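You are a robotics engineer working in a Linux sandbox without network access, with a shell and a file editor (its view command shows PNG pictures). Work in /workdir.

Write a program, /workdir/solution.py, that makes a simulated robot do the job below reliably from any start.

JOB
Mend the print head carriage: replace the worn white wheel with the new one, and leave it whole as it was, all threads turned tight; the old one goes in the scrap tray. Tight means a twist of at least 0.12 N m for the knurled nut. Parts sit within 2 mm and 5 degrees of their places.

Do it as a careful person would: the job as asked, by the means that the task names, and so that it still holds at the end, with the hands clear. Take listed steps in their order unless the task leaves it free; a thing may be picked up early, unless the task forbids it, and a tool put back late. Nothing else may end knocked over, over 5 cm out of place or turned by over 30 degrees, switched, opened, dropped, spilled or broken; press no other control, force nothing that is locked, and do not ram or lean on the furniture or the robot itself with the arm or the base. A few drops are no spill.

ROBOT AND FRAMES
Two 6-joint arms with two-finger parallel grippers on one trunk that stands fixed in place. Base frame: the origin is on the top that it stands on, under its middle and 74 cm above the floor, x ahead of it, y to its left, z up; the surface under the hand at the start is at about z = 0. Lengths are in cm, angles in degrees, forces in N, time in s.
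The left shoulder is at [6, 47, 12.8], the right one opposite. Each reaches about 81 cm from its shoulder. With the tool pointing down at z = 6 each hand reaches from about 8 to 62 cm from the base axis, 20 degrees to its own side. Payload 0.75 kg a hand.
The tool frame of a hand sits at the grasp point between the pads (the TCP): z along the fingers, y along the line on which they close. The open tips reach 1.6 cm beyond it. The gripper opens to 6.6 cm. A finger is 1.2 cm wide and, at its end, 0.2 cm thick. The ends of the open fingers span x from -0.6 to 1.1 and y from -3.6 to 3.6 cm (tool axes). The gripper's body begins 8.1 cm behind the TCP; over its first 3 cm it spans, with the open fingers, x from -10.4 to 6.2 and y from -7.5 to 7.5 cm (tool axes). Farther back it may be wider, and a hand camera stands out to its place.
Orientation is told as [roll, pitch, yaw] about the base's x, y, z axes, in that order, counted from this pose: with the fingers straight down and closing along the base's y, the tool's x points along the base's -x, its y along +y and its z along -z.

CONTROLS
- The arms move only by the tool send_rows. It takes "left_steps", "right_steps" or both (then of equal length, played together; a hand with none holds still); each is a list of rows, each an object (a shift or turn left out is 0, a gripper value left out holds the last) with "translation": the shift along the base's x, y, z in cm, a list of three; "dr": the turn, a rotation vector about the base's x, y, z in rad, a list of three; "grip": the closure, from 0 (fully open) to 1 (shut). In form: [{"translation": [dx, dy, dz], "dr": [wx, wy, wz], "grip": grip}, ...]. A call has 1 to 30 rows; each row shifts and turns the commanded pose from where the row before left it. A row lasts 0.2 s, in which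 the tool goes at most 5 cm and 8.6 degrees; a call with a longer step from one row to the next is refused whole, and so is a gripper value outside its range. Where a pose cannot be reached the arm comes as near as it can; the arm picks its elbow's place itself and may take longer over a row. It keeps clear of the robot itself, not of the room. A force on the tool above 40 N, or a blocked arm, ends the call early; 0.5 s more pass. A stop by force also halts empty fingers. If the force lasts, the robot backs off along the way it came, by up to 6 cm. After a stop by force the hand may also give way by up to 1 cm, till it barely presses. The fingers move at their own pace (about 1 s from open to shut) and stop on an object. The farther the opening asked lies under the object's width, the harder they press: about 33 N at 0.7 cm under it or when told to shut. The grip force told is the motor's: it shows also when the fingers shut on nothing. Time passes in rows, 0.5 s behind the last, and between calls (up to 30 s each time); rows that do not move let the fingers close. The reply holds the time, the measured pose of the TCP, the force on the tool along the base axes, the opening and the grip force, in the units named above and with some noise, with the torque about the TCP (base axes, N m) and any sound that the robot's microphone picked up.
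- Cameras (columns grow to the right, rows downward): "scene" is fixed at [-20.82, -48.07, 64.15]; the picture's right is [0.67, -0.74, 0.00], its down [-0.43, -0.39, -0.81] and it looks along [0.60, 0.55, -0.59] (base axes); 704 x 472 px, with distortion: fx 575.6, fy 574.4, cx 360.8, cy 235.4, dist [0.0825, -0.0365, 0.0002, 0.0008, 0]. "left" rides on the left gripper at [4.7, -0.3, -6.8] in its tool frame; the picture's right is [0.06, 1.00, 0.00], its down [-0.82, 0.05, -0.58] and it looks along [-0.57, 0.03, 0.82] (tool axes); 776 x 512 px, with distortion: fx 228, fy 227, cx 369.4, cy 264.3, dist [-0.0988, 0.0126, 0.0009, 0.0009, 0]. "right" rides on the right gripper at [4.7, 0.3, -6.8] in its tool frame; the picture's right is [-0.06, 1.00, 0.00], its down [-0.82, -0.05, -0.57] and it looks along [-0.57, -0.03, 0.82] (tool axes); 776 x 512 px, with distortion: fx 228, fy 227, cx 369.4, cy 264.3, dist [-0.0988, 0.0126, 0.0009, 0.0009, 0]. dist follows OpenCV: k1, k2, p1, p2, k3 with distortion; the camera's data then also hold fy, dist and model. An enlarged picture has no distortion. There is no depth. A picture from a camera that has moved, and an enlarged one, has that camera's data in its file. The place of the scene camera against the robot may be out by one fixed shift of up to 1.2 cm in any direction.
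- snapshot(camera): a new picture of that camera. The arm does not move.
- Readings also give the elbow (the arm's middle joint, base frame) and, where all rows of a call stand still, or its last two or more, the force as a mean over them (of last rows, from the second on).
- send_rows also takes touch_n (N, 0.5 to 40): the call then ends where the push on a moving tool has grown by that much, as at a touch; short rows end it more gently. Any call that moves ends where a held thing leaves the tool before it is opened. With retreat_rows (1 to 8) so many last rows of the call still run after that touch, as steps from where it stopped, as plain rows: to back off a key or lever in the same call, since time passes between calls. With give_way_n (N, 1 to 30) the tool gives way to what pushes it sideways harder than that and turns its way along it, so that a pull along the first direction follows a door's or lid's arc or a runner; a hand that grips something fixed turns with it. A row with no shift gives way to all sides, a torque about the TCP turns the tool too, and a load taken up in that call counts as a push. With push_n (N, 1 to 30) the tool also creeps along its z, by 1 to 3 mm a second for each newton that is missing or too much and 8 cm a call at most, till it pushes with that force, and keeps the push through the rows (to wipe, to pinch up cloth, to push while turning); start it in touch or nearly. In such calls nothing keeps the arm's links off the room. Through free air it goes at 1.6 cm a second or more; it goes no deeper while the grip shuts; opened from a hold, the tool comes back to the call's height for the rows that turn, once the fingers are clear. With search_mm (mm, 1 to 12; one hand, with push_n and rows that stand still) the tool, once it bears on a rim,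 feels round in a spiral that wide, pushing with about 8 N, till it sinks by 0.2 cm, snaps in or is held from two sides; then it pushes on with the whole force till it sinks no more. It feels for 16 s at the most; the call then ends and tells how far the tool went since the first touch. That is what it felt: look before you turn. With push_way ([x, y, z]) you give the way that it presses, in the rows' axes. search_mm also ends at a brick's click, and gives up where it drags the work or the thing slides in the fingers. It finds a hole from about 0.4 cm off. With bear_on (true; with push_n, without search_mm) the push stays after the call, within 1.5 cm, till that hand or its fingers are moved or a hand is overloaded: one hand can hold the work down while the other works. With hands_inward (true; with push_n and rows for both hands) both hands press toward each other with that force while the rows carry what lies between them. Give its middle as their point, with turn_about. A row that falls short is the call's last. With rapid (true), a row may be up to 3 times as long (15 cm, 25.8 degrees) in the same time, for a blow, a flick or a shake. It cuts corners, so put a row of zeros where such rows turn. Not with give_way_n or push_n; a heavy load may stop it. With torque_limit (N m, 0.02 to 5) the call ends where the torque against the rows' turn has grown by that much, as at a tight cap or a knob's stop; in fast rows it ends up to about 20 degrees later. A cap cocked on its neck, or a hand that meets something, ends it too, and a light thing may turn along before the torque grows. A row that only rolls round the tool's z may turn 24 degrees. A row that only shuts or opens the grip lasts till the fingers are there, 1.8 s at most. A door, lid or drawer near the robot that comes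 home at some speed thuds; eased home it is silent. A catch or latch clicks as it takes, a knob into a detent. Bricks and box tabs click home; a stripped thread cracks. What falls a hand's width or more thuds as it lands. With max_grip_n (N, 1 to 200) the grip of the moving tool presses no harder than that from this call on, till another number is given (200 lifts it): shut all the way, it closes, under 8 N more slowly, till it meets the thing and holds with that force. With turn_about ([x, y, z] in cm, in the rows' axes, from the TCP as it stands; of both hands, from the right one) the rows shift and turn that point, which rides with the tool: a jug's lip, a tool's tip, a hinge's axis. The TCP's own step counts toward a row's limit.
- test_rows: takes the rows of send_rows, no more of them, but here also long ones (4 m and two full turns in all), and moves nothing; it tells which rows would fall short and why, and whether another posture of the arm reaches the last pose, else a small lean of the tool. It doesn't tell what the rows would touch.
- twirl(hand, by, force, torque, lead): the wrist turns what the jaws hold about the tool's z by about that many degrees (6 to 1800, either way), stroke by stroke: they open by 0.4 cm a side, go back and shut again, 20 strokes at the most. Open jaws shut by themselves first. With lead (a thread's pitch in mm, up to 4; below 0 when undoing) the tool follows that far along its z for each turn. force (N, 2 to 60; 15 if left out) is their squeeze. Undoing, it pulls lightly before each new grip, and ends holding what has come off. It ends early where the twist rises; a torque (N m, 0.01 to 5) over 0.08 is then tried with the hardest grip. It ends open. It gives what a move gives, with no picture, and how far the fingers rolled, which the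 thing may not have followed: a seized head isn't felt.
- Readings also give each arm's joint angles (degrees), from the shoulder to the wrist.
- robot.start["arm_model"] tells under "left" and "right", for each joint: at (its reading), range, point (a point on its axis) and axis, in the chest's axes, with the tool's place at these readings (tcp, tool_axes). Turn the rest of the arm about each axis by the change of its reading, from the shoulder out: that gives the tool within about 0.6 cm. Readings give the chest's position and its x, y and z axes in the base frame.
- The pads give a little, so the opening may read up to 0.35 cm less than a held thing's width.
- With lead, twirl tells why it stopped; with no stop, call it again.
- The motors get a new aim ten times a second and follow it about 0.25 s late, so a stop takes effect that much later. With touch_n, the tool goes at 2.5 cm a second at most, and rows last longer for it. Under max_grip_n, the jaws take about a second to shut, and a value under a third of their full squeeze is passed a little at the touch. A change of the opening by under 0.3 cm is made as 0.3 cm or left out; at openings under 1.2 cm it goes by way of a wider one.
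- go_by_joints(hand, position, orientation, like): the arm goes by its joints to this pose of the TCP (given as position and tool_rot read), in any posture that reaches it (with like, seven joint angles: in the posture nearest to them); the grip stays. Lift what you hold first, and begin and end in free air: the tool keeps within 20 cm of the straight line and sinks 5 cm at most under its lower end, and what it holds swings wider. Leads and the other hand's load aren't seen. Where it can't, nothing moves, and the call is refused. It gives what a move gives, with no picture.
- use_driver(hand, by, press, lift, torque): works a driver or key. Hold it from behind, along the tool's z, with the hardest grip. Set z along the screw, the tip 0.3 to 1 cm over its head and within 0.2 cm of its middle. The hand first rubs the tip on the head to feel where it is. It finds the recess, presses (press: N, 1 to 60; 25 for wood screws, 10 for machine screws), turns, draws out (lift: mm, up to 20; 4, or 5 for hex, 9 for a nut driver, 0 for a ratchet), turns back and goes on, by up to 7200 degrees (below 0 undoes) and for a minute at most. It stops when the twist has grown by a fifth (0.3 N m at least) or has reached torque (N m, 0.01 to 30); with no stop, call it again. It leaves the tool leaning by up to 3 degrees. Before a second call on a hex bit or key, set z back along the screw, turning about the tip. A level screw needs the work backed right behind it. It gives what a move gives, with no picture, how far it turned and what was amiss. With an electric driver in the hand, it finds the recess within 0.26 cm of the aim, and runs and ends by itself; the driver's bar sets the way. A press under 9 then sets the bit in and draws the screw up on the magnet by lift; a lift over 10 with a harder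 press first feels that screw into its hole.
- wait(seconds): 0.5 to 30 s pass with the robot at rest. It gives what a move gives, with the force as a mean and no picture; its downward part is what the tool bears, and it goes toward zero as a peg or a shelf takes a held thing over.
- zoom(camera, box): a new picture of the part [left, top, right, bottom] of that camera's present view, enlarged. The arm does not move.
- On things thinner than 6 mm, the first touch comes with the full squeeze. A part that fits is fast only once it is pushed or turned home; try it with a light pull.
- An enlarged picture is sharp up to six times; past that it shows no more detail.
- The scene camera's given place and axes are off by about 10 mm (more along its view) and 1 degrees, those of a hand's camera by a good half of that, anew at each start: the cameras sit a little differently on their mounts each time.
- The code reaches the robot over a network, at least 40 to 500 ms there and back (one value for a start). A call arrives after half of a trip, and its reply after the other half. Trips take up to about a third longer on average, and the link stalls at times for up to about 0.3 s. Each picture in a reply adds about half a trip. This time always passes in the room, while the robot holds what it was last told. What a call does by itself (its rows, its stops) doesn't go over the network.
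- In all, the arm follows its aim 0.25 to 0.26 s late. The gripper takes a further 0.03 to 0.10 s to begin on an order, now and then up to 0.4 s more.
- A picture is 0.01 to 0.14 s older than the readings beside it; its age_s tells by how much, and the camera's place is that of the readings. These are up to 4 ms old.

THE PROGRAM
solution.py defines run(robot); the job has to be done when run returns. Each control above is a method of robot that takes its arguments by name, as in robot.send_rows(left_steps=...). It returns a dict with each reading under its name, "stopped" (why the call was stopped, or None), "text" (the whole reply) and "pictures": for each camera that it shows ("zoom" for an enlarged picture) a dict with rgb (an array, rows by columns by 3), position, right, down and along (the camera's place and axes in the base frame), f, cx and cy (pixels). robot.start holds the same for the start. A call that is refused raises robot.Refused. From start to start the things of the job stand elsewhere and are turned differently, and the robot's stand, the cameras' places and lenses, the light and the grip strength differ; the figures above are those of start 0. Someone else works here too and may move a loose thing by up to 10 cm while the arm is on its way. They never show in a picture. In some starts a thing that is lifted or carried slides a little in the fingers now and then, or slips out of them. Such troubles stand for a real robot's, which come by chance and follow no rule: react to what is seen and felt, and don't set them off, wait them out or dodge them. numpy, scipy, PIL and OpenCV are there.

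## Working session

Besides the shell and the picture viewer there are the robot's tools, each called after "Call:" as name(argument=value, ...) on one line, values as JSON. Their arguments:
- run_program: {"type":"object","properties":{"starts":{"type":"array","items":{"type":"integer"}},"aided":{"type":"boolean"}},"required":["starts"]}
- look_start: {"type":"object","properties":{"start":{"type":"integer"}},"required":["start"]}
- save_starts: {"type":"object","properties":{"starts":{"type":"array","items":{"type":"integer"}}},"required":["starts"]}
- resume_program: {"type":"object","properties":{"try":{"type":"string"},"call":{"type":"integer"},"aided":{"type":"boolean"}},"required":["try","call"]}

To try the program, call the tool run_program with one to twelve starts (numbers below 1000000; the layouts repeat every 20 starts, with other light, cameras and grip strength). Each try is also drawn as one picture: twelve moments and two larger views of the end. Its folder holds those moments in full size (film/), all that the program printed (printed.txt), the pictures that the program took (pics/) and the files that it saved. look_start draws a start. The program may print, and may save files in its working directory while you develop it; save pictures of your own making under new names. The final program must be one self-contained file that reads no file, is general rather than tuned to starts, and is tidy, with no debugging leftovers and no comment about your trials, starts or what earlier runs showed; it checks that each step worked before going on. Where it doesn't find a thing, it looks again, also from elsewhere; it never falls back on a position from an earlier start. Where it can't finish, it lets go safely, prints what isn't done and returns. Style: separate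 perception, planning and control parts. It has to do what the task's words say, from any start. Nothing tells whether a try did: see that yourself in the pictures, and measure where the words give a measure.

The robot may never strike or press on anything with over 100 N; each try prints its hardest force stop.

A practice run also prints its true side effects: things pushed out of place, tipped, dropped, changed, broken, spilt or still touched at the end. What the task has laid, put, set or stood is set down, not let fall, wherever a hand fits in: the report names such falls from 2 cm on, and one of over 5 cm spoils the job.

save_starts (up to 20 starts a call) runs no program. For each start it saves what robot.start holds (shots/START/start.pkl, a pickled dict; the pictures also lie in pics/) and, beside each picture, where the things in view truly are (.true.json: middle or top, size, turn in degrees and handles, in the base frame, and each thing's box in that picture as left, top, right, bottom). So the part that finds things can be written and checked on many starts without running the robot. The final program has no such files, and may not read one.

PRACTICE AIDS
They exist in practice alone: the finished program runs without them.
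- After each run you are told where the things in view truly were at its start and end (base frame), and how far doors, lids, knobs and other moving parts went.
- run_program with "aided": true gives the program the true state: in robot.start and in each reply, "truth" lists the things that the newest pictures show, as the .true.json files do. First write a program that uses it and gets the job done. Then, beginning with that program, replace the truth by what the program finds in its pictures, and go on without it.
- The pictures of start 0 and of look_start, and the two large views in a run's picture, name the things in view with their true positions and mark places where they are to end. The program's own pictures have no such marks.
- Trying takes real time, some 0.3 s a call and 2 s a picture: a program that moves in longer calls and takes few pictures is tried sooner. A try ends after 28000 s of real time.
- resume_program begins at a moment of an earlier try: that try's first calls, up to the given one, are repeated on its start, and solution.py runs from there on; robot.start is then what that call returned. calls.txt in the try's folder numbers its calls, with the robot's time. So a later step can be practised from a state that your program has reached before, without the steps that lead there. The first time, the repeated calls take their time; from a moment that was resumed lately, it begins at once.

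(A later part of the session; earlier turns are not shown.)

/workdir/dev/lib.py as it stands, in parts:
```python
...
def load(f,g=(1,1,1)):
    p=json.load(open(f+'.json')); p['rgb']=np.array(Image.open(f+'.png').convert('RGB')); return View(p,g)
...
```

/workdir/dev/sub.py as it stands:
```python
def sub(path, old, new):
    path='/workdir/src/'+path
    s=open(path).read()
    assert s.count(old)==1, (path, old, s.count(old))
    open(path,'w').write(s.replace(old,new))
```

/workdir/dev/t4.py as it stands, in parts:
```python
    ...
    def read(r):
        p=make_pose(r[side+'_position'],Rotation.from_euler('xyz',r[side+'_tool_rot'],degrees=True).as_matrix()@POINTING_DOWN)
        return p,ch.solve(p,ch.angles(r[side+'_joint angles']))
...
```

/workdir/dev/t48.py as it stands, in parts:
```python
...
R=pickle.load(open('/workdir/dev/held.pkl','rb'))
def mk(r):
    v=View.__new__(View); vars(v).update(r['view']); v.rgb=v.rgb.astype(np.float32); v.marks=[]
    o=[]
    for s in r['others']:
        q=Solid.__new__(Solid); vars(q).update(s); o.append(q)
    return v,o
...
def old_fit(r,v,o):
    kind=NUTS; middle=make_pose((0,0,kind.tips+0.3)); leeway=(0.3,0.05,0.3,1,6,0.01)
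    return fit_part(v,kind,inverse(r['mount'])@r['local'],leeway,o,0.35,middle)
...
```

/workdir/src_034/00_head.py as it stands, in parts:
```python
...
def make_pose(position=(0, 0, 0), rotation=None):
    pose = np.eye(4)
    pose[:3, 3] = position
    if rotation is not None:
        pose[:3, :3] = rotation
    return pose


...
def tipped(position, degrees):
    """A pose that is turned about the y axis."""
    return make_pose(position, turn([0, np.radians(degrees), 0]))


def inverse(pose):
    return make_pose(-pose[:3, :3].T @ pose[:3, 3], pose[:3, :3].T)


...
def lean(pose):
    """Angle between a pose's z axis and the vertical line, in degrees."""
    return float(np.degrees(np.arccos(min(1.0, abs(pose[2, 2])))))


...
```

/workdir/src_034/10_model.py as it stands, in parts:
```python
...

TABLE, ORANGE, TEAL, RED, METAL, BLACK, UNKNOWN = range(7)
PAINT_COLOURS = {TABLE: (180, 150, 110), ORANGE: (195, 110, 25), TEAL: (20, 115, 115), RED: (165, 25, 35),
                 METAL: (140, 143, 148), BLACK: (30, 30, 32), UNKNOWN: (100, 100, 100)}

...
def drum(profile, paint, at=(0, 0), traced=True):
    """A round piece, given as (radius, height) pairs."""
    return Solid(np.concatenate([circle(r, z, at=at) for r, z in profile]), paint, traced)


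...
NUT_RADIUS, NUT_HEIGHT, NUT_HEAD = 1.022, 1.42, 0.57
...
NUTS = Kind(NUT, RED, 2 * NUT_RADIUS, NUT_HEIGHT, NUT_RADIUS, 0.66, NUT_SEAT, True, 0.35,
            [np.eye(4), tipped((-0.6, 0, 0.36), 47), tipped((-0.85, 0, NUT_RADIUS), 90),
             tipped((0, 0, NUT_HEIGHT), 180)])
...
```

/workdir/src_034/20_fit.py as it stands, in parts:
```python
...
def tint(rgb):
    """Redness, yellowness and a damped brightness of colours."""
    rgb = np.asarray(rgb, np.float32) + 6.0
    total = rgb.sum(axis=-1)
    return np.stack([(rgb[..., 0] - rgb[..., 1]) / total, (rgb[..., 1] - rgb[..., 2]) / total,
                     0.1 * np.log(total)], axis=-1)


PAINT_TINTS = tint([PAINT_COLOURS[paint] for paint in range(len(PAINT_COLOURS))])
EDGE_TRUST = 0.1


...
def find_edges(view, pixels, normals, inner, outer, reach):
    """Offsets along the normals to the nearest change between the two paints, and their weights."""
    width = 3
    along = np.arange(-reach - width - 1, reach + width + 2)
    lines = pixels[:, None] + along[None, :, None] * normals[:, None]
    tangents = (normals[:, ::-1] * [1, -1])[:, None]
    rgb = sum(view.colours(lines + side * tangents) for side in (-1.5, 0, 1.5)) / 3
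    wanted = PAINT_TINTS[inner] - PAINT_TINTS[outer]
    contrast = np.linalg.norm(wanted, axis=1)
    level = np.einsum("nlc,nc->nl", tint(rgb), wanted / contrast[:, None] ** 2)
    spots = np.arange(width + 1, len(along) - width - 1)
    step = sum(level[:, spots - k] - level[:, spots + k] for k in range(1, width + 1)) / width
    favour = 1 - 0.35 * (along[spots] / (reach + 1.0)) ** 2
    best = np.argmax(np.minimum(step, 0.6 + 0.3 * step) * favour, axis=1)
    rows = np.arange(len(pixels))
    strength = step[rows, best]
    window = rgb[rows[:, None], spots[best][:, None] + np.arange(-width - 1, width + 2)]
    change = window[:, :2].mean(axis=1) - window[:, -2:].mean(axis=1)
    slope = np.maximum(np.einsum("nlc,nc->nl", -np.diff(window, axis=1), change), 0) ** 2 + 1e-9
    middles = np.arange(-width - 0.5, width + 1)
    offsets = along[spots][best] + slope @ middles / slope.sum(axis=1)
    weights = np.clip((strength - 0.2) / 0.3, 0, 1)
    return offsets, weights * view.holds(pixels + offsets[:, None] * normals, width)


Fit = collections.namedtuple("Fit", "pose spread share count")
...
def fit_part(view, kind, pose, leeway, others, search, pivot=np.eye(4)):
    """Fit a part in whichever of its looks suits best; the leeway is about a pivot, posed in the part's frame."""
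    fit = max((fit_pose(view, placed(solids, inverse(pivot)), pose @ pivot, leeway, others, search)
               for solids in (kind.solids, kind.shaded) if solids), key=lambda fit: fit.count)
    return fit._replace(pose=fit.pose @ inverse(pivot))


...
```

```bash
cd /workdir && python3 - <<'EOF'
exec(open('/workdir/dev/sub.py').read())
sub('10_model.py','''TABLE, ORANGE, TEAL, RED, METAL, BLACK, UNKNOWN = range(7)''','''# SHINY mirrors what is round it, and so may show any colour.
TABLE, ORANGE, TEAL, RED, METAL, BLACK, SHINY, UNKNOWN = range(8)''')
sub('10_model.py','''BLACK: (30, 30, 32), UNKNOWN''','''BLACK: (30, 30, 32), SHINY: (120, 70, 60), UNKNOWN''')
sub('20_fit.py','''    level = np.einsum("nlc,nc->nl", tint(rgb), wanted / contrast[:, None] ** 2)
    spots = np.arange(width + 1, len(along) - width - 1)
    step = sum(level[:, spots - k] - level[:, spots + k] for k in range(1, width + 1)) / width
''','''    tints, spots = tint(rgb), np.arange(width + 1, len(along) - width - 1)
    jumps = sum(tints[:, spots - k] - tints[:, spots + k] for k in range(1, width + 1)) / width
    step = np.where(((inner == SHINY) | (outer == SHINY))[:, None], np.linalg.norm(jumps / CLEAR_JUMP, axis=-1),
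                    np.einsum("nlc,nc->nl", jumps, wanted / contrast[:, None] ** 2))
''')
sub('20_fit.py','''EDGE_TRUST = 0.1
''','''CLEAR_JUMP = np.array([0.15, 0.15, 0.05])
EDGE_TRUST = 0.1
''')
EOF
cat > dev/t49.py <<'EOF'
exec(open('/workdir/dev/t48.py').read().split("if __name__")[0])
from multiprocessing import Pool
HELD=[drum([(0.56,0.04),(0.56,NUT_HEAD)],SHINY),drum([(NUT_RADIUS,NUT_HEAD),(NUT_RADIUS,1.34)],SHINY),
      drum([(NUT_RADIUS,1.34),(0.985,NUT_HEIGHT)],RED),drum([(0.29,NUT_HEIGHT),(0.29,NUT_HEIGHT+0.002)],SHINY)]
kind=NUTS._replace(solids=HELD)
middle=make_pose((0,0,kind.tips+0.3)); leeway=(0.3,0.05,0.3,1,6,0.01)
def one(i):
    r=R[i]; v,o=mk(r); old=old_fit(r,v,o)
    def refit(x,z,s):
        guess=inverse(r['mount'])@r['local']@middle@tipped((x,0,z),s)@inverse(middle)
        return fit_part(v,kind,guess,leeway,o,0.35,middle)
    t=time.time()
    fits=[refit(0,0,0)]+[refit(x,z,s) for x in(-0.35,0,0.35) for z in(-0.3,0) for s in(-15,0,15)]
    return old,fits,time.time()-t
if __name__=='__main__':
    with Pool(2) as p: out=p.map(one,range(len(R)))
    pickle.dump([(tuple(o),[tuple(f) for f in fs],t) for o,fs,t in out],open('/workdir/dev/held_out.pkl','wb'))
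EOF
time python3 dev/t49.py
cat > dev/t50.py <<'EOF'
exec(open('/workdir/dev/t48.py').read().split("if __name__")[0])
out=pickle.load(open('/workdir/dev/held_out.pkl','rb'))
def desc(r,pose):
    l=r['mount']@pose; return np.r_[l[0,3],l[2,3],np.degrees(np.arctan2(l[0,2],-l[2,2]))]
D=[]
for r,(o,fs,t) in zip(R,out):
    o=Fit(*o); fs=[Fit(*f) for f in fs]; b=max(fs,key=lambda f:f.share); c=max(fs,key=lambda f:f.count)
    D.append(np.r_[desc(r,inverse(r['mount'])@r['local']),desc(r,o.pose),o.share,desc(r,fs[0].pose),fs[0].share,desc(r,b.pose),b.share,b.count,t])
D=np.array(D)
q=[0,1,5,25,50,75,95,99,100]
print('first-old',np.percentile(D[:,7:10]-D[:,3:6],q,axis=0).T); print('best-old',np.percentile(D[:,11:14]-D[:,3:6],q,axis=0).T)
print('shares',np.percentile(D[:,[6,10,14,15,16]],q,axis=0).T)
for i,(r,d) in enumerate(zip(R,D)):
    if abs(d[13]-d[5])>3.5 or abs(d[13]-d[9])>2.5 or d[14]<0.55: print(i,r['name'],r['step'][:6],d[:3],'old',d[3:7],'first',d[7:11],'best',d[11:16])
EOF
python3 dev/t50.py
```

```text
first-old [[ -0.47  -0.19   0.     0.02   0.04   0.1    0.17   0.19   0.39]
 [ -0.61  -0.37  -0.2   -0.14  -0.12  -0.11  -0.09  -0.04   0.11]
 [-14.4   -6.24  -5.11  -2.45   0.63   1.25   2.36  14.3   34.16]]
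best-old [[ -0.34  -0.01   0.     0.02   0.04   0.08   0.17   0.2    0.4 ]
 [ -0.61  -0.34  -0.19  -0.14  -0.12  -0.11  -0.08  -0.04   0.02]
 [-14.37  -6.    -5.14  -1.41   0.56   1.23   2.2   10.81  25.77]]
shares [[  0.49   0.55   0.65   0.7    0.74   0.77   0.8    0.84   0.86]
 [  0.44   0.54   0.66   0.72   0.84   0.86   0.88   0.91   0.91]
 [  0.62   0.65   0.68   0.79   0.85   0.87   0.89   0.91   0.92]
 [180.   203.2  231.   261.   285.   292.   302.   307.   310.  ]
 [  0.6    0.64   0.66   0.7    0.75   0.83   0.94   1.36   1.47]]
3 023_start42_524 set as [-0.47  1.71 53.26] old [-0.77  2.25 68.1   0.77] first [-0.38  1.64 53.7   0.84] best [ -0.38   1.64  53.73   0.85 288.  ]
11 023_start43_115 set as [ 0.21  1.91 -0.46] old [ 0.29  1.89 -2.14  0.74] first [ 0.39  1.76 -5.92  0.68] best [  0.41   1.75  -6.16   0.7  238.  ]
21 023_start56_102 set as [ 0.37  2.09 -0.8 ] old [ 0.28  2.07 -2.01  0.79] first [ 0.26  1.69 15.44  0.49] best [  0.31   1.95  -1.17   0.87 291.  ]
23 023_start56_282 set as [ 0.38  1.86 -0.18] old [ 0.31  1.92 -0.49  0.72] first [ 0.45  1.77 -5.72  0.69] best [  0.45   1.77  -5.72   0.69 233.  ]
27 023_start58_111 set as [0.25 1.88 0.38] old [ 0.24  1.84 -1.04  0.75] first [ 0.39  1.66 -5.11  0.69] best [  0.4    1.65  -5.44   0.7  241.  ]
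28 023_start58_194 set as [ 0.19  1.91 -0.23] old [ 0.22  1.9  -2.1   0.74] first [ 0.38  1.71 -6.03  0.72] best [  0.38   1.71  -6.25   0.72 250.  ]
30 023_start59_371 set as [ 0.26  1.84 -0.42] old [ 0.23  1.89 -1.58  0.67] first [ 0.41  1.69 -6.15  0.7 ] best [  0.41   1.69  -6.15   0.7  241.  ]
34 023_start65_293 set as [0.16 1.98 0.64] old [0.08 2.09 1.56 0.61] first [ 0.23  1.93 -4.64  0.66] best [  0.16   1.95  -0.1    0.82 275.  ]
40 023_start76_278 set as [ 0.31  1.86 -0.18] old [0.2  1.93 0.95 0.79] first [ 0.36  1.77 -5.28  0.69] best [  0.26   1.82  -0.77   0.78 261.  ]
41 023_start76_547 set as [ -0.03   0.84 141.96] old [ -0.05   0.68 140.95   0.82] first [  0.07   0.54 143.35   0.69] best [  0.04   0.53 140.44   0.71 180.  ]
46 024_start43_268 set as [ 0.3   1.93 -0.84] old [ 0.3   1.93 -0.71  0.65] first [ 0.43  1.78 -5.7   0.66] best [  0.43   1.78  -5.7    0.66 226.  ]
47 024_start43_505 put on [0.27 1.91 0.08] old [ 0.25  1.97 -1.64  0.74] first [ 0.36  1.84 -5.47  0.67] best [  0.36   1.84  -5.47   0.67 227.  ]
48 024_start43_513 put on [ 0.25  1.97 -1.75] old [ 0.23  1.99 -3.31  0.75] first [ 0.38  1.81 -8.23  0.69] best [  0.39   1.8   -8.61   0.72 245.  ]
59 024_start47_111 set as [ 0.36  1.85 -0.7 ] old [ 0.38  1.82 -2.73  0.75] first [ 0.48  1.7  -6.26  0.72] best [  0.48   1.69  -6.5    0.74 253.  ]
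61 024_start47_277 set as [ 0.31  1.91 -0.13] old [ 0.35  1.9  -2.46  0.77] first [ 0.45  1.77 -5.73  0.72] best [  0.46   1.77  -6.05   0.73 249.  ]
65 024_start59_278 set as [ 0.3   1.9  -0.25] old [ 0.32  1.93 -1.82  0.7 ] first [ 0.45  1.77 -5.58  0.7 ] best [  0.46   1.76  -5.87   0.7  239.  ]
70 024_start76_282 set as [ 0.29  1.95 -0.01] old [0.19 2.04 1.43 0.78] first [ 0.35  1.88 -5.1   0.72] best [  0.26   1.92  -0.34   0.83 278.  ]
74 024_start76_765 put on [ 0.23  1.94 -0.11] old [ 0.25  1.97 -1.19  0.77] first [ 0.37  1.83 -5.99  0.75] best [  0.37   1.84  -6.23   0.75 252.  ]
75 024_start76_776 put on [ 0.25  1.97 -1.31] old [ 0.26  1.97 -1.63  0.76] first [ 0.37  1.84 -6.02  0.75] best [  0.37   1.84  -6.02   0.75 253.  ]
87 026_start121_283 set as [0.33 1.94 0.04] old [ 0.29  1.98 -1.67  0.7 ] first [ 0.44  1.81 -5.79  0.72] best [  0.44   1.81  -5.79   0.72 241.  ]
95 026_start122_257 set as [ 0.28  1.9  -0.48] old [  0.21   2.76 -17.44   0.79] first [-0.26  2.6  16.72  0.61] best [  0.35   2.29  -1.32   0.87 271.  ]
105 026_start123_294 set as [0.22 2.03 0.19] old [ 0.19  2.05 -2.24  0.77] first [ 0.3   1.9  -5.8   0.71] best [ -0.06   1.68  23.53   0.73 219.  ]
106 026_start123_508 put on [ 0.37  1.83 -0.39] old [ 0.38  1.87 -1.71  0.76] first [ 0.52  1.7  -5.76  0.79] best [  0.52   1.7   -5.76   0.79 267.  ]
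111 026_start124_269 set as [0.16 2.02 0.32] old [ 0.21  2.01 -1.42  0.75] first [ 0.31  1.89 -5.23  0.68] best [  0.32   1.88  -5.57   0.7  234.  ]
112 026_start124_460 put on [ 0.34  1.89 -0.33] old [ 0.34  1.99 -2.44  0.75] first [ 0.43  1.88 -5.81  0.69] best [  0.44   1.87  -6.16   0.69 231.  ]
113 026_start124_573 put on [0.29 2.05 0.06] old [ 0.29  2.11 -0.27  0.74] first [ 0.4   1.99 -5.12  0.67] best [  0.41   1.98  -5.42   0.69 227.  ]
118 026_start125_285 set as [ 0.3   1.79 -0.  ] old [ 0.27  1.84 -1.08  0.63] first [ 0.42  1.67 -6.    0.69] best [  0.41   1.67  -5.99   0.7  238.  ]
124 026_start126_122 set as [ 0.44  1.97 -1.34] old [ 0.43  1.98 -1.93  0.77] first [ 0.58  1.8  -6.86  0.66] best [  0.6    1.79  -7.15   0.68 232.  ]
125 026_start126_215 set as [ 0.29  2.13 -0.51] old [ 0.31  2.13 -1.66  0.76] first [ 0.45  1.97 -5.99  0.66] best [  0.46   1.97  -6.26   0.67 225.  ]
126 026_start126_290 set as [0.24 1.91 0.05] old [ 0.21  1.93 -1.25  0.73] first [ 0.34  1.77 -5.34  0.67] best [  0.36   1.76  -5.72   0.68 232.  ]
127 026_start126_478 put on [0.3  1.81 0.1 ] old [ 0.27  1.86 -1.15  0.75] first [ 0.42  1.68 -5.94  0.7 ] best [  0.43   1.67  -6.17   0.7  236.  ]
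128 026_start126_487 put on [ 0.27  1.85 -1.28] old [ 0.27  1.85 -1.24  0.74] first [ 0.43  1.67 -5.97  0.69] best [  0.43   1.67  -6.2    0.7  241.  ]
129 026_start126_596 put on [0.2  2.01 0.55] old [ 0.2   2.06 -0.11  0.76] first [ 0.36  1.88 -5.26  0.65] best [  0.37   1.88  -5.61   0.65 220.  ]
131 026_start127_117 set as [ 0.29  1.84 -0.07] old [ 0.34  1.83 -1.19  0.77] first [ 0.48  1.67 -5.43  0.69] best [  0.49   1.67  -5.69   0.71 245.  ]
133 026_start127_286 set as [ 0.37  1.89 -0.93] old [ 0.32  1.91 -1.86  0.77] first [ 0.46  1.74 -6.09  0.72] best [  0.46   1.74  -6.09   0.72 245.  ]
134 026_start127_484 put on [0.28 2.01 0.07] old [ 0.23  2.06 -0.59  0.75] first [ 0.4   1.88 -5.38  0.7 ] best [  0.42   1.87  -5.71   0.7  239.  ]
136 026_start127_731 put on [ 0.16  1.93 -0.22] old [ 0.11  2.   -0.25  0.67] first [ 0.32  1.8  -6.28  0.68] best [  0.32   1.81  -6.51   0.69 235.  ]
137 026_start128_95 set as [0.2  1.89 0.47] old [0.16 1.94 0.95 0.73] first [ 0.37  1.73 -5.3   0.68] best [  0.38   1.72  -5.55   0.69 236.  ]
139 026_start128_264 set as [0.21 1.85 0.14] old [ 0.23  1.88 -0.55  0.76] first [ 0.39  1.7  -5.2   0.72] best [  0.39   1.7   -5.2    0.72 244.  ]
140 026_start128_491 put on [0.27 1.99 0.01] old [ 0.22  2.03 -0.39  0.73] first [ 0.41  1.82 -5.72  0.7 ] best [  0.41   1.82  -5.72   0.7  239.  ]
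158 026_start131_303 set as [ 0.25  1.84 -0.77] old [ 0.25  1.86 -1.73  0.75] first [ 0.37  1.72 -6.07  0.69] best [  0.37   1.72  -6.07   0.69 233.  ]
166 029_start121_293 set as [ 0.41  1.88 -0.35] old [ 0.43  1.87 -2.91  0.71] first [ 0.54  1.74 -6.01  0.7 ] best [  0.56   1.72  -6.48   0.7  240.  ]
168 029_start121_460 set as [0.24 2.   0.11] old [ 0.28  2.02 -2.98  0.78] first [ 0.35  1.91 -5.71  0.73] best [  0.27   1.94  -0.91   0.89 304.  ]
169 029_start121_532 MOVE n [ 0.33  1.94 -0.47] old [ 0.37  1.96 -2.6   0.8 ] first [ 0.48  1.82 -5.88  0.75] best [  0.5    1.8   -6.19   0.75 259.  ]
176 029_start121_916 set as [ 0.34  1.93 -0.13] old [ 0.33  1.99 -1.76  0.77] first [ 0.42  1.86 -5.12  0.7 ] best [  0.33   1.91  -0.4    0.85 284.  ]
178 029_start121_1031 set as [0.21 1.82 0.21] old [ 0.3   1.84 -2.66  0.77] first [ 0.41  1.7  -5.13  0.7 ] best [  0.3    1.77  -0.63   0.85 290.  ]
186 029_start122_639 MOVE n [ 0.33  2.03 -0.37] old [ 0.18  2.01 -7.49  0.49] first [ 0.36  1.95 -1.09  0.77] best [  0.35   1.95  -0.59   0.78 261.  ]
193 029_start122_1007 set as [ 0.11  2.11 12.38] old [ 0.01  2.34 10.45  0.75] first [ 0.05  2.1  15.39  0.72] best [  0.     2.1   17.05   0.77 226.  ]
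198 029_start123_435 set as [0.3  1.98 0.03] old [ 0.3   1.98 -1.75  0.74] first [ 0.45  1.8  -6.17  0.69] best [  0.45   1.8   -6.39   0.7  235.  ]
201 029_start123_633 MOVE n [ 0.22  1.96 -0.54] old [ 0.23  1.97 -1.59  0.78] first [ 0.37  1.8  -6.01  0.75] best [  0.38   1.8   -6.35   0.76 256.  ]
202 029_start123_684 set as [-0.06  2.05 24.06] old [-0.13  2.14 24.73  0.68] first [-0.06  2.05 23.35  0.75] best [  0.01   2.1   19.5    0.77 224.  ]
205 029_start123_880 MOVE n [ 0.28  1.88 -0.  ] old [ 0.34  1.92 -3.6   0.77] first [ 0.41  1.81 -6.    0.71] best [  0.34   1.83  -1.21   0.87 292.  ]
211 029_start125_300 set as [ 0.31  1.96 -0.08] old [ 0.32  2.02 -0.65  0.69] first [ 0.45  1.87 -5.4   0.7 ] best [  0.45   1.87  -5.4    0.7  235.  ]
213 029_start125_475 set as [ 0.24  1.95 -0.5 ] old [ 0.27  1.98 -2.77  0.74] first [ 0.4   1.82 -6.48  0.71] best [  0.4    1.81  -6.76   0.72 245.  ]
215 029_start125_586 set as [0.35 1.95 0.04] old [ 0.3   1.94 -2.72  0.76] first [ 0.1   1.58 21.67  0.55] best [  0.31   1.84  -0.74   0.88 295.  ]
216 029_start125_678 MOVE n [0.31 1.81 0.03] old [ 0.24  1.95 -2.33  0.72] first [ 0.35  1.81 -5.42  0.71] best [  0.36   1.8   -5.85   0.71 237.  ]
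218 029_start125_773 MOVE n [ 0.24  1.88 -0.09] old [ 0.24  1.94 -2.5   0.76] first [ 0.35  1.79 -6.12  0.7 ] best [  0.36   1.79  -6.32   0.71 239.  ]
219 029_start125_807 set as [0.24 1.94 0.03] old [ 0.22  1.96 -0.97  0.76] first [ 0.36  1.78 -5.56  0.72] best [  0.36   1.78  -5.56   0.72 250.  ]
220 029_start125_888 MOVE n [ 0.26  2.06 -0.05] old [ 0.28  2.13 -2.6   0.75] first [ 0.38  1.99 -5.94  0.68] best [  0.4    1.97  -6.35   0.68 230.  ]
222 029_start125_1001 MOVE n [0.3  1.89 0.3 ] old [ 0.3   1.98 -1.22  0.72] first [ 0.41  1.84 -5.13  0.71] best [  0.34   1.86  -0.58   0.85 289.  ]
223 029_start125_1033 set as [0.2  1.89 0.34] old [ 0.27  1.94 -0.52  0.73] first [ 0.41  1.77 -5.04  0.7 ] best [  0.33   1.8   -0.71   0.8  274.  ]
224 029_start126_117 set as [ 0.32  1.88 -0.63] old [ 0.33  1.88 -1.83  0.75] first [ 0.47  1.72 -5.99  0.69] best [  0.48   1.71  -6.26   0.7  239.  ]
225 029_start126_205 set as [ 0.39  1.87 -0.25] old [ 0.29  1.94 -1.86  0.77] first [ 0.43  1.78 -6.18  0.7 ] best [  0.44   1.78  -6.46   0.71 237.  ]
226 029_start126_289 set as [0.18 1.87 0.35] old [ 0.21  1.87 -0.66  0.72] first [ 0.36  1.71 -5.07  0.68] best [  0.37   1.7   -5.33   0.68 237.  ]
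230 029_start126_548 set as [ 0.13  1.91 12.13] old [ 0.14  1.96 10.33  0.69] first [-0.29  2.08 23.15  0.66] best [  0.16   1.85  11.49   0.86 284.  ]
232 029_start126_664 set as [ 0.22  2.12 11.71] old [0.19 2.22 8.81 0.55] first [-0.17  2.24 22.16  0.66] best [ -0.15   2.24  21.29   0.67 191.  ]
233 029_start126_735 MOVE n [ 0.13  1.98 -0.12] old [ 0.11  1.98 -0.02  0.72] first [ 0.28  1.79 -5.61  0.67] best [  0.3    1.78  -5.97   0.69 235.  ]
235 029_start126_850 MOVE n [0.22 2.01 0.42] old [ 0.19  2.04 -0.66  0.51] first [ 0.34  1.87 -5.11  0.71] best [  0.34   1.87  -5.11   0.71 243.  ]
236 029_start127_117 set as [ 0.34  1.85 -0.6 ] old [ 0.35  1.86 -0.82  0.76] first [ 0.51  1.69 -5.75  0.68] best [  0.52   1.68  -6.02   0.7  241.  ]
238 029_start127_286 set as [ 0.12  1.98 -0.11] old [ 0.11  1.98 -1.46  0.74] first [ 0.27  1.8  -5.65  0.69] best [  0.27   1.8   -5.65   0.69 236.  ]
240 029_start127_449 set as [ 0.32  2.03 11.7 ] old [ 0.09  2.34 12.79  0.53] first [ 0.06  2.27 15.41  0.7 ] best [  0.33   2.04  11.08   0.83 271.  ]
247 030_start132_293 set as [ 0.25  1.88 -0.94] old [ 0.23  1.92 -0.72  0.71] first [ 0.4   1.73 -6.31  0.68] best [  0.4    1.73  -6.31   0.68 236.  ]
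264 030_start134_712 put on [ 0.27  1.9  -0.16] old [ 0.29  1.96 -1.69  0.76] first [ 0.44  1.77 -5.79  0.71] best [  0.44   1.77  -6.09   0.72 245.  ]
265 030_start134_727 put on [ 0.28  1.96 -1.78] old [ 0.28  1.97 -1.77  0.76] first [ 0.43  1.78 -5.82  0.69] best [  0.43   1.78  -5.82   0.69 238.  ]
267 030_start135_195 set as [ 0.25  1.85 -0.15] old [ 0.22  1.86 -0.39  0.65] first [ 0.39  1.67 -6.07  0.68] best [  0.39   1.67  -6.07   0.68 231.  ]
269 030_start135_471 put on [  0.41   2.28 -11.61] old [  0.38   2.36 -11.87   0.66] first [  0.55   2.2  -18.24   0.61] best [  0.56   2.19 -18.6    0.62 190.  ]
270 030_start135_479 put on [  0.38   2.36 -11.88] old [  0.38   2.35 -11.96   0.72] first [  0.55   2.18 -17.94   0.63] best [  0.55   2.18 -17.94   0.63 202.  ]
271 030_start135_488 put on [  0.38   2.36 -11.85] old [  0.39   2.34 -11.97   0.75] first [  0.56   2.14 -17.65   0.66] best [  0.56   2.14 -17.65   0.66 213.  ]
272 030_start135_496 put on [  0.39   2.34 -11.94] old [  0.39   2.34 -12.42   0.73] first [  0.55   2.19 -18.09   0.62] best [  0.56   2.19 -18.43   0.63 197.  ]
273 030_start135_621 put on [0.26 1.98 0.03] old [ 0.23  2.02 -0.45  0.71] first [ 0.36  1.86 -5.36  0.67] best [  0.38   1.85  -5.69   0.68 228.  ]
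278 030_start136_293 set as [ 0.31  1.83 -0.33] old [ 0.28  1.88 -1.66  0.68] first [ 0.42  1.71 -5.74  0.68] best [  0.41   1.72  -5.69   0.68 232.  ]
281 030_start136_721 put on [0.18 1.91 0.23] old [ 0.17  1.98 -1.17  0.69] first [ 0.31  1.81 -5.5   0.7 ] best [  0.31   1.81  -5.78   0.7  237.  ]
288 030_start138_113 set as [0.17 1.78 0.43] old [ 0.2   1.92 -1.41  0.77] first [ 0.32  1.77 -5.12  0.72] best [  0.33   1.76  -5.4    0.74 248.  ]
289 030_start138_206 set as [ 0.38  1.85 -0.12] old [ 0.36  1.83 -2.88  0.78] first [ 0.44  1.71 -5.06  0.71] best [  0.35   1.75  -0.38   0.85 283.  ]
290 030_start138_280 set as [ 0.29  1.92 -0.03] old [ 0.32  1.89 -1.54  0.75] first [ 0.44  1.74 -5.47  0.7 ] best [  0.45   1.73  -5.79   0.7  240.  ]
291 030_start138_516 put on [ 0.28  2.03 -0.15] old [ 0.29  2.06 -1.06  0.68] first [ 0.43  1.89 -5.52  0.69] best [  0.43   1.89  -5.52   0.69 234.  ]
292 030_start138_529 put on [ 0.29  2.06 -1.07] old [ 0.3   2.06 -1.28  0.69] first [ 0.43  1.89 -5.56  0.67] best [  0.44   1.89  -5.9    0.68 231.  ]
293 030_start138_651 put on [ 0.23  2.07 -0.11] old [ 0.24  2.12 -0.49  0.74] first [ 0.38  1.96 -5.4   0.65] best [  0.26   2.01   0.16   0.81 266.  ]
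297 030_start139_270 set as [ 0.3   1.99 -0.29] old [ 0.24  2.05 -0.27  0.65] first [ 0.38  1.9  -5.47  0.68] best [  0.39   1.89  -5.77   0.68 232.  ]
301 030_start139_707 put on [ 0.28  1.96 -0.06] old [0.24 2.06 0.15 0.71] first [ 0.38  1.91 -5.32  0.71] best [  0.38   1.91  -5.57   0.73 243.  ]
320 030_start142_674 put on [ 0.33  1.69 -0.31] old [ 0.22  1.71 -0.98  0.77] first [0.31 1.41 8.51 0.44] best [  0.26   1.61  -0.94   0.82 275.  ]
331 032_start125371_467 put on [ 0.16  2.02 11.88] old [ 0.19  2.   14.36  0.71] first [ 0.01  2.02 19.12  0.68] best [  0.24   1.94  11.62   0.83 257.  ]
332 032_start125371_473 put on [ 0.2   2.   13.67] old [ 0.19  1.99 14.58  0.74] first [ 0.01  2.   19.49  0.66] best [  0.25   1.94  11.11   0.82 251.  ]
333 032_start125371_589 put on [ 0.29  2.01 -0.14] old [ 0.19  2.12 -0.29  0.68] first [ 0.14  1.87 10.04  0.5 ] best [  0.27   1.95  -1.06   0.78 261.  ]
336 032_start199725_185 set as [0.23 1.89 0.16] old [ 0.18  1.87 -1.52  0.74] first [0.38 1.44 7.31 0.44] best [  0.23   1.75  -0.96   0.83 283.  ]
337 032_start199725_274 set as [ 0.24  2.04 -0.24] old [ 0.02  2.29 -0.68  0.52] first [ 0.32  1.93 -6.05  0.65] best [ -0.02   2.3   -0.81   0.69 211.  ]
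344 032_start426444_469 put on [ 0.34  2.04 -0.41] old [ 0.4   1.98 -2.19  0.79] first [ 0.54  1.81 -5.97  0.7 ] best [  0.55   1.8   -6.23   0.71 238.  ]
355 032_start519506_112 set as [ 0.25  1.97 -0.61] old [ 0.3   1.94 -2.03  0.77] first [ 0.46  1.75 -6.15  0.7 ] best [  0.48   1.73  -6.53   0.73 251.  ]
356 032_start519506_196 set as [0.31 1.79 0.05] old [ 0.32  1.76 -1.93  0.77] first [ 0.47  1.59 -5.69  0.72] best [  0.47   1.59  -5.69   0.72 247.  ]
357 032_start519506_275 set as [ 0.33  1.88 -0.51] old [ 0.32  1.84 -2.26  0.76] first [ 0.47  1.66 -6.12  0.71] best [  0.47   1.66  -6.12   0.71 243.  ]
358 032_start519506_478 put on [0.26 2.01 0.19] old [ 0.25  2.07 -0.91  0.76] first [ 0.41  1.88 -5.51  0.67] best [  0.42   1.87  -5.79   0.7  238.  ]
359 032_start519506_494 put on [ 0.25  2.07 -0.94] old [ 0.25  2.07 -0.98  0.74] first [ 0.41  1.88 -5.51  0.67] best [  0.42   1.87  -5.81   0.68 234.  ]
360 032_start519506_602 put on [ 0.29  2.02 -0.14] old [ 0.28  2.1  -1.36  0.73] first [ 0.45  1.9  -6.22  0.64] best [  0.45   1.9   -6.22   0.64 217.  ]
361 032_start519506_618 put on [ 0.3   2.09 -1.59] old [ 0.29  2.1  -1.52  0.75] first [ 0.46  1.89 -6.33  0.63] best [  0.47   1.89  -6.59   0.65 219.  ]
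363 032_start65288_105 set as [ 0.21  1.82 -0.02] old [0.2  1.82 0.27 0.73] first [ 0.35  1.66 -5.28  0.71] best [  0.36   1.65  -5.67   0.71 246.  ]
365 032_start65288_269 set as [ 0.35  1.76 -0.24] old [ 0.34  1.76 -1.35  0.73] first [ 0.48  1.6  -5.78  0.73] best [  0.48   1.6   -5.78   0.73 249.  ]
366 032_start65288_492 put on [ 0.23  1.85 -0.11] old [ 0.23  1.94 -1.4   0.74] first [ 0.36  1.78 -5.57  0.75] best [  0.37   1.77  -5.92   0.75 255.  ]
387 032_start704390_756 put on [ 0.35  1.83 -0.05] old [ 0.31  1.86 -0.68  0.78] first [ 0.08  1.57 21.93  0.66] best [  0.36   1.75  -0.7    0.87 282.  ]
394 032_start765862_556 put on [ 0.28  2.04 -0.03] old [ 0.25  2.12 -0.07  0.76] first [ 0.43  1.92 -5.5   0.67] best [  0.31   1.99  -0.39   0.81 269.  ]
396 032_start765862_582 put on [ 0.26  2.13 -0.56] old [ 0.26  2.12 -0.86  0.77] first [ 0.44  1.92 -5.8   0.67] best [  0.31   2.01  -0.5    0.83 272.  ]
405 032_start855187_121 set as [ 0.37  1.79 -0.5 ] old [ 0.37  1.79 -2.34  0.78] first [ 0.48  1.65 -6.03  0.68] best [  0.49   1.64  -6.31   0.7  237.  ]
407 032_start855187_302 set as [ 0.32  1.93 -0.66] old [ 0.34  1.92 -2.46  0.76] first [ 0.47  1.76 -6.29  0.69] best [  0.48   1.75  -6.63   0.7  240.  ]
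408 032_start855187_518 put on [0.17 1.93 0.09] old [ 0.13  2.03 -0.83  0.71] first [ 0.3   1.84 -5.9   0.72] best [  0.3    1.84  -5.9    0.72 241.  ]
414 032_start96949_273 set as [0.22 2.   0.13] old [0.12 2.1  1.15 0.62] first [ 0.29  1.93 -5.35  0.68] best [  0.21   1.94  -0.34   0.8  264.  ]
424 033_start199725_274 set as [ 0.24  2.04 -0.24] old [ 0.21  2.05 -1.88  0.74] first [ 0.34  1.89 -6.06  0.71] best [  0.35   1.88  -6.32   0.72 244.  ]
425 035_start612328_117 set as [0.31 2.03 0.31] old [  0.22   2.41 -13.1    0.66] first [0.34 1.92 0.   0.88] best [  0.34   1.92  -0.02   0.9  301.  ]
427 035_start612328_303 set as [ 0.39  1.92 -0.72] old [  0.34   2.28 -15.74   0.64] first [ 0.44  1.81 -1.29  0.86] best [  0.44   1.81  -1.33   0.87 293.  ]
428 035_start612328_515 put on [0.28 2.03 0.11] old [ 0.23  2.08 -1.39  0.73] first [ 0.13  1.78 12.57  0.53] best [  0.24   1.98  -0.84   0.83 271.  ]
real	3m0.899s
user	5m46.345s
sys	0m0.540s
```

```bash
cd /workdir && sed -i 's/drum(\[(NUT_RADIUS,1.34),(0.985,NUT_HEIGHT)\],RED)/drum([(1.0,NUT_HEIGHT-0.002),(1.0,NUT_HEIGHT)],RED)/' dev/t49.py && sed -i 's/kind=NUTS._replace/R=R[::1]\nkind=NUTS._replace/' dev/t49.py && time python3 dev/t49.py && python3 dev/t50.py > view/o.txt; head -16 view/o.txt; wc -l view/o.txt; sed -n 17,60p view/o.txt | cut -c1-200
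```

```text
first-old [[ -0.11  -0.05  -0.04  -0.02   0.02   0.04   0.08   0.14   0.31]
 [ -0.48  -0.32  -0.12  -0.09  -0.07  -0.05  -0.03  -0.01   0.15]
 [-13.56  -3.47  -2.36  -1.24  -0.51   3.92   4.94   8.59  19.4 ]]
best-old [[ -0.52  -0.07  -0.03   0.02   0.04   0.05   0.08   0.13   0.34]
 [ -0.56  -0.34  -0.11  -0.08  -0.06  -0.05  -0.03   0.01   0.26]
 [-12.94  -3.67  -2.59  -1.5   -0.89  -0.25   4.69  11.94  23.06]]
shares [[  0.49   0.55   0.65   0.7    0.74   0.77   0.8    0.84   0.86]
 [  0.52   0.71   0.74   0.79   0.85   0.87   0.9    0.91   1.  ]
 [  0.66   0.75   0.77   0.85   0.87   0.88   0.9    0.97   1.  ]
 [ 58.    87.3  254.   280.   290.   299.   306.   310.7  322.  ]
 [  0.59   0.68   0.72   0.78   0.9    1.11   1.36   1.51   1.71]]
0 023_start42_100 set as [0.26 1.97 0.07] old [ 0.26  1.96 -1.8   0.77] first [0.22 1.88 2.64 0.75] best [  0.23   1.88   2.35   0.76 262.  ]
1 023_start42_183 set as [ 0.4   1.87 -0.14] old [ 0.46  2.15 -2.42  0.76] first [0.43 2.05 2.38 0.78] best [  0.42   2.05   2.68   0.78 258.  ]
3 023_start42_524 set as [-0.47  1.71 53.26] old [-0.77  2.25 68.1   0.77] first [-0.46  1.77 54.54  0.74] best [ -0.43   1.69  55.16   0.82 285.  ]
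5 023_start42_558 put on [ 0.12  1.98 -0.75] old [ 0.12  1.99 -1.15  0.69] first [0.1  1.9  2.72 0.76] best [  0.11   1.89   2.45   0.76 270.  ]
7 023_start42_686 put on [0.24 1.91 0.44] old [ 0.21  1.98 -1.06  0.68] first [0.19 1.88 2.93 0.74] best [  0.25   1.91  -1.9    0.87 299.  ]
153 view/o.txt
8 023_start42_799 put on [ 0.3   1.98 -0.06] old [ 0.29  2.03 -1.62  0.76] first [0.26 1.94 2.54 0.77] best [  0.32   1.99  -2.58   0.85 289.  ]
12 023_start43_205 set as [ 0.41  1.81 -1.03] old [ 0.41  1.82 -2.71  0.77] first [0.37 1.76 1.66 0.78] best [  0.43   1.79  -3.14   0.83 281.  ]
14 023_start53_101 set as [ 0.39  1.81 -0.92] old [ 0.4   1.81 -2.52  0.78] first [0.39 1.69 1.51 0.79] best [  0.39   1.69   1.53   0.8  266.  ]
16 023_start53_448 put on [0.25 2.04 0.12] old [ 0.27  2.08 -2.76  0.72] first [0.24 1.96 2.07 0.82] best [  0.24   1.96   2.37   0.83 271.  ]
21 023_start56_102 set as [ 0.37  2.09 -0.8 ] old [ 0.28  2.07 -2.01  0.79] first [0.25 1.99 2.12 0.76] best [  0.32   2.    -2.87   0.86 290.  ]
24 023_start56_502 put on [0.23 1.95 0.24] old [ 0.15  2.03 -0.08  0.7 ] first [0.14 1.95 3.18 0.74] best [  0.22   1.96  -2.03   0.88 296.  ]
31 023_start59_560 put on [ 0.4   2.01 -0.22] old [ 0.35  2.07 -1.14  0.67] first [0.31 2.01 2.86 0.76] best [  0.37   2.03  -2.17   0.89 292.  ]
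32 023_start65_107 set as [ 0.32  1.99 -0.36] old [ 0.31  2.   -2.26  0.78] first [0.29 1.9  2.04 0.77] best [  0.34   1.94  -2.95   0.85 291.  ]
33 023_start65_194 set as [0.17 1.85 0.26] old [ 0.17  1.85 -1.24  0.75] first [0.14 1.76 2.89 0.74] best [  0.2    1.79  -1.85   0.84 295.  ]
34 023_start65_293 set as [0.16 1.98 0.64] old [0.08 2.09 1.56 0.61] first [ 0.16  2.   -1.87  0.83] best [  0.17   2.    -2.16   0.85 284.  ]
35 023_start65_538 put on [0.28 1.82 0.06] old [ 0.33  1.9  -2.74  0.65] first [0.28 1.82 2.41 0.8 ] best [  0.35   1.85  -2.82   0.88 301.  ]
38 023_start76_105 set as [ 0.15  1.99 -0.89] old [ 0.17  1.99 -2.54  0.75] first [0.15 1.9  1.74 0.78] best [  0.21   1.92  -3.45   0.89 306.  ]
40 023_start76_278 set as [ 0.31  1.86 -0.18] old [0.2  1.93 0.95 0.79] first [ 0.28  1.85 -2.54  0.86] best [  0.29   1.84  -2.82   0.87 289.  ]
45 024_start43_186 set as [0.26 1.86 0.41] old [ 0.31  1.85 -1.3   0.75] first [0.27 1.77 3.05 0.8 ] best [  0.27   1.77   3.05   0.8  269.  ]
49 024_start43_643 put on [ 0.22  1.88 -0.14] old [ 0.17  1.95 -0.19  0.69] first [0.17 1.85 2.25 0.72] best [  0.25   1.87  -3.07   0.82 277.  ]
58 024_start44_726 put on [0.26 1.88 0.15] old [ 0.2   1.92 -1.37  0.66] first [0.16 1.85 2.52 0.72] best [  0.24   1.86  -2.45   0.88 294.  ]
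63 024_start53_176 set as [ 0.27  1.89 -0.37] old [ 0.26  1.89 -2.13  0.77] first [0.22 1.8  2.31 0.81] best [  0.27   1.85  -2.58   0.85 284.  ]
68 024_start76_103 set as [ 0.36  1.93 -0.83] old [ 0.38  1.94 -2.21  0.76] first [0.36 1.85 1.83 0.78] best [  0.4    1.9   -2.79   0.83 280.  ]
69 024_start76_185 set as [0.25 1.95 0.44] old [ 0.27  1.91 -1.58  0.77] first [0.24 1.81 3.04 0.78] best [  0.29   1.87  -1.85   0.88 304.  ]
70 024_start76_282 set as [ 0.29  1.95 -0.01] old [0.19 2.04 1.43 0.78] first [ 0.29  1.95 -2.49  0.85] best [  0.27   1.97  -2.12   0.86 294.  ]
76 025_start59_606 set as [-0.41  1.86 53.54] old [-0.4   1.99 57.19  0.8 ] first [-0.32  2.01 52.56  0.78] best [ -0.32   2.01  52.56   0.78 243.  ]
79 026_start120_103 set as [0.33 1.98 0.09] old [ 0.31  2.   -2.    0.74] first [0.29 1.89 2.56 0.79] best [  0.34   1.94  -2.46   0.86 280.  ]
80 026_start120_181 set as [ 0.34  1.97 -0.8 ] old [ 0.32  1.96 -2.35  0.74] first [0.31 1.85 1.64 0.77] best [  0.36   1.9   -3.13   0.83 272.  ]
81 026_start120_265 set as [ 0.26  1.91 -0.43] old [ 0.25  1.93 -1.91  0.78] first [0.22 1.84 2.42 0.78] best [  0.22   1.84   2.42   0.78 258.  ]
82 026_start120_444 put on [ 0.3   1.84 -0.1 ] old [ 0.31  1.9  -1.84  0.69] first [0.28 1.81 2.39 0.81] best [  0.29   1.8    1.98   0.81 266.  ]
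88 026_start121_483 put on [ 0.31  1.95 -0.06] old [ 0.34  2.   -2.5   0.7 ] first [0.3  1.93 2.59 0.85] best [  0.33   1.98  -2.08   0.89 299.  ]
89 026_start121_493 put on [ 0.35  2.   -2.72] old [ 0.36  2.   -3.79  0.69] first [0.29 1.93 2.52 0.83] best [  0.35   1.97  -2.58   0.89 303.  ]
93 026_start122_108 set as [ 0.33  2.02 -1.04] old [ 0.33  2.05 -2.65  0.73] first [0.31 1.95 1.17 0.8 ] best [  0.35   2.01  -3.19   0.83 267.  ]
94 026_start122_180 set as [ 0.4   1.79 -0.74] old [ 0.4   1.78 -2.88  0.71] first [0.38 1.69 1.33 0.78] best [  0.41   1.74  -2.94   0.81 273.  ]
95 026_start122_257 set as [ 0.28  1.9  -0.48] old [  0.21   2.76 -17.44   0.79] first [ 0.34  2.36 -2.78  0.87] best [  0.34   2.36  -2.78   0.87 271.  ]
96 026_start122_434 put on [0.23 2.03 0.16] old [ 0.21  2.12 -1.81  0.63] first [0.2  2.01 2.38 0.76] best [  0.2    2.01   2.38   0.76 250.  ]
97 026_start122_442 put on [ 0.21  2.11 -1.95] old [ 0.23  2.12 -2.98  0.65] first [0.19 2.01 2.44 0.75] best [  0.19   2.01   2.79   0.77 256.  ]
98 026_start122_448 put on [ 0.23  2.11 -2.82] old [ 0.24  2.1  -3.07  0.66] first [0.19 2.01 2.43 0.74] best [  0.24   2.07  -2.64   0.81 260.  ]
99 026_start122_457 put on [ 0.24  2.1  -3.04] old [ 0.22  2.11 -2.29  0.65] first [0.2  2.01 2.37 0.73] best [  0.24   2.04  -2.06   0.79 263.  ]
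100 026_start122_593 put on [ 0.29  1.94 -0.15] old [ 0.2   2.03 -1.61  0.7 ] first [0.19 1.93 1.9  0.79] best [  0.19   1.93   1.9    0.79 256.  ]
101 026_start122_710 put on [ 0.3   1.89 -0.38] old [ 0.27  1.97 -1.64  0.72] first [0.26 1.87 1.73 0.77] best [  0.3    1.92  -2.72   0.82 270.  ]
102 026_start122_726 put on [ 0.28  1.96 -1.95] old [ 0.29  1.96 -2.91  0.73] first [0.26 1.87 1.7  0.75] best [  0.3    1.91  -2.74   0.79 268.  ]
104 026_start123_202 set as [ 0.34  1.83 -0.46] old [ 0.32  1.76 -2.2   0.78] first [0.29 1.67 2.33 0.78] best [  0.34   1.7   -2.69   0.88 299.  ]
115 026_start124_712 put on [ 0.31  1.98 -1.11] old [ 0.31  1.97 -0.97  0.72] first [0.29 1.91 2.45 0.79] best [  0.35   1.94  -2.79   0.88 297.  ]
132 026_start127_202 set as [0.17 1.92 0.03] old [ 0.18  1.93 -1.88  0.74] first [0.16 1.81 2.47 0.76] best [  0.16   1.81   2.47   0.76 256.  ]
143 026_start129_206 set as [ 0.33  2.06 -0.8 ] old [ 0.36  2.07 -3.55  0.75] first [0.32 1.96 1.76 0.77] best [  0.36   2.02  -2.83   0.81 268.  ]
146 026_start129_595 put on [0.18 1.93 0.28] old [ 0.18  2.04 -1.52  0.68] first [0.15 1.95 2.5  0.74] best [  0.21   1.99  -2.49   0.86 287.  ]
149 026_start130_184 set as [ 0.42  2.01 -1.12] old [ 0.46  1.97 -3.08  0.79] first [0.42 1.9  1.35 0.77] best [  0.44   1.88   0.98   0.78 256.  ]
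150 026_start130_275 set as [ 0.26  1.96 -0.66] old [ 0.27  1.96 -2.48  0.76] first [0.24 1.89 1.84 0.79] best [  0.3    1.91  -2.91   0.85 284.  ]
real	3m44.612s
user	7m7.022s
sys	0m0.559s
```

```bash
cd /workdir && cat > dev/t49.py <<'EOF'
exec(open('/workdir/dev/t48.py').read().split("if __name__")[0])
from multiprocessing import Pool
FOOT=drum([(0.56,0.04),(0.56,NUT_HEAD)],SHINY); H=NUT_HEIGHT
V={'B':[FOOT,drum([(NUT_RADIUS,NUT_HEAD),(NUT_RADIUS,H)],SHINY),drum([(0.29,H),(0.29,H+0.002)],BLACK)],
   'C':[FOOT,drum([(1.03,NUT_HEAD),(1.03,1.34)],SHINY),drum([(1.03,1.34),(0.99,H)],RED),drum([(0.99,H),(0.99,H+0.002)],SHINY),drum([(0.29,H+0.002),(0.29,H+0.004)],RED)]}
kind=NUTS._replace(solids=V[sys.argv[1]])
middle=make_pose((0,0,kind.tips+0.3)); leeway=(0.3,0.05,0.3,1,6,0.01)
IDX=sorted(set(range(0,len(R),4))|{i for i,r in enumerate(R) if lean(r['local'])>5 or abs(r['old'][2][4])>4 or r['old'][0]<0.62})
def one(i):
    r=R[i]; v,o=mk(r); old=old_fit(r,v,o)
    def refit(x,z,s):
        guess=inverse(r['mount'])@r['local']@middle@tipped((x,0,z),s)@inverse(middle)
        return fit_part(v,kind,guess,leeway,o,0.35,middle)
    t=time.time()
    fits=[refit(0,0,0)]+[refit(x,z,s) for x in(-0.35,0,0.35) for z in(-0.3,0) for s in(-15,0,15)]
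    return old,fits,time.time()-t
if __name__=='__main__':
    with Pool(2) as p: out=p.map(one,IDX)
    pickle.dump([(i,tuple(o),[tuple(f) for f in fs],t) for i,(o,fs,t) in zip(IDX,out)],open('/workdir/dev/held_out%s.pkl'%sys.argv[1],'wb'))
EOF
cat > dev/t50.py <<'EOF'
exec(open('/workdir/dev/t48.py').read().split("if __name__")[0])
out=pickle.load(open('/workdir/dev/held_out%s.pkl'%sys.argv[1],'rb'))
def desc(r,pose):
    l=r['mount']@pose; return np.r_[l[0,3],l[2,3],np.degrees(np.arctan2(l[0,2],-l[2,2]))]
D=[]
for i,o,fs,t in out:
    r=R[i]; o=Fit(*o); fs=[Fit(*f) for f in fs]; b=max(fs,key=lambda f:f.count)
    D.append(np.r_[desc(r,inverse(r['mount'])@r['local']),desc(r,o.pose),o.share,desc(r,fs[0].pose),fs[0].share,desc(r,b.pose),b.share,b.count,t])
D=np.array(D)
q=[1,5,25,50,75,95,99]
print('old-prior',np.percentile(D[:,3:6]-D[:,0:3],q,axis=0).T);print('first-prior',np.percentile(D[:,7:10]-D[:,0:3],q,axis=0).T); print('best-prior',np.percentile(D[:,11:14]-D[:,0:3],q,axis=0).T); print('best-old',np.percentile(D[:,11:14]-D[:,3:6],q,axis=0).T)
print('shares',np.percentile(D[:,[6,10,14,15]],q,axis=0).T)
for (i,*_),d in zip(out,D):
    if abs(d[13]-d[2])>3.8 or d[14]<0.55: print(i,R[i]['name'],d[:3],'old',d[3:7],'1st',d[7:11],'best',d[11:16])
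EOF
for v in B C; do python3 dev/t49.py $v; python3 dev/t50.py $v | head -40; done
```

```text
old-prior [[ -0.23  -0.11  -0.03  -0.01   0.01   0.04   0.07]
 [ -0.13  -0.03  -0.     0.02   0.08   0.24   0.49]
 [-14.53  -2.89  -1.89  -1.37  -0.36   1.08   3.3 ]]
first-prior [[-0.43 -0.07  0.    0.02  0.04  0.08  0.11]
 [-0.1  -0.07 -0.02  0.01  0.06  0.17  0.34]
 [-3.77 -3.28 -2.91 -2.76 -2.45  1.72  7.68]]
best-prior [[-0.16 -0.05  0.    0.03  0.04  0.09  0.11]
 [-0.11 -0.08 -0.02  0.    0.05  0.11  0.27]
 [-4.   -3.63 -3.24 -2.87 -2.37  0.35  4.29]]
best-old [[-0.1  -0.    0.02  0.03  0.05  0.12  0.22]
 [-0.38 -0.16 -0.04 -0.02 -0.01  0.01  0.1 ]
 [-5.67 -3.67 -2.05 -1.41 -0.74  2.11 12.04]]
shares [[  0.51   0.6    0.71   0.74   0.77   0.79   0.81]
 [  0.71   0.76   0.82   0.84   0.86   0.89   0.9 ]
 [  0.75   0.78   0.82   0.85   0.87   0.89   0.9 ]
 [188.3  195.   215.   222.   230.   235.5  241.1 ]]
108 026_start123_745 [ 0.17  1.75 -0.08] old [ 0.16  2.11 -0.81  0.72] 1st [ 0.23  2.05 -4.4   0.84] best [  0.24   2.05  -4.39   0.85 212.  ]
187 029_start122_675 [-0.12  2.25 24.36] old [-0.12  2.2  24.46  0.71] 1st [-0.13  2.22 24.22  0.72] best [ -0.22   2.15  29.2    0.74 195.  ]
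200 029_start123_544 [0.24 1.83 0.19] old [ 0.21  1.85 -2.58  0.75] 1st [ 0.23  1.82 -3.45  0.85] best [  0.25   1.82  -3.91   0.86 226.  ]
202 029_start123_684 [-0.06  2.05 24.06] old [-0.13  2.14 24.73  0.68] 1st [-0.09  2.12 23.34  0.71] best [ -0.23   2.01  30.72   0.75 198.  ]
old-prior [[ -0.23  -0.11  -0.03  -0.01   0.01   0.04   0.07]
 [ -0.13  -0.03  -0.     0.02   0.08   0.24   0.49]
 [-14.53  -2.89  -1.89  -1.37  -0.36   1.08   3.3 ]]
first-prior [[-0.11 -0.05 -0.02 -0.    0.02  0.06  0.08]
 [-0.24 -0.1  -0.06 -0.04  0.    0.06  0.24]
 [-1.86 -1.31 -0.99 -0.82 -0.6   1.73  7.13]]
best-prior [[-0.09 -0.05 -0.02  0.    0.02  0.06  0.09]
 [-0.17 -0.09 -0.06 -0.03  0.01  0.06  0.24]
 [-2.05 -1.36 -1.06 -0.84 -0.63  0.75  1.98]]
best-old [[-0.03 -0.02 -0.01  0.01  0.03  0.1   0.21]
 [-0.44 -0.21 -0.08 -0.06 -0.05 -0.03 -0.01]
 [-3.58 -1.73 -0.15  0.63  1.12  2.06 13.71]]
shares [[  0.51   0.6    0.71   0.74   0.77   0.79   0.81]
 [  0.46   0.68   0.83   0.85   0.87   0.89   0.9 ]
 [  0.65   0.74   0.84   0.86   0.87   0.89   0.9 ]
 [290.8  326.   364.   376.   383.   392.   402.2 ]]
163 028_start128_770 [-0.02  2.17 23.92] old [-0.09  2.21 25.81  0.76] 1st [-0.1   2.13 27.9   0.66] best [ -0.1    2.13  27.9    0.66 309.  ]
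```

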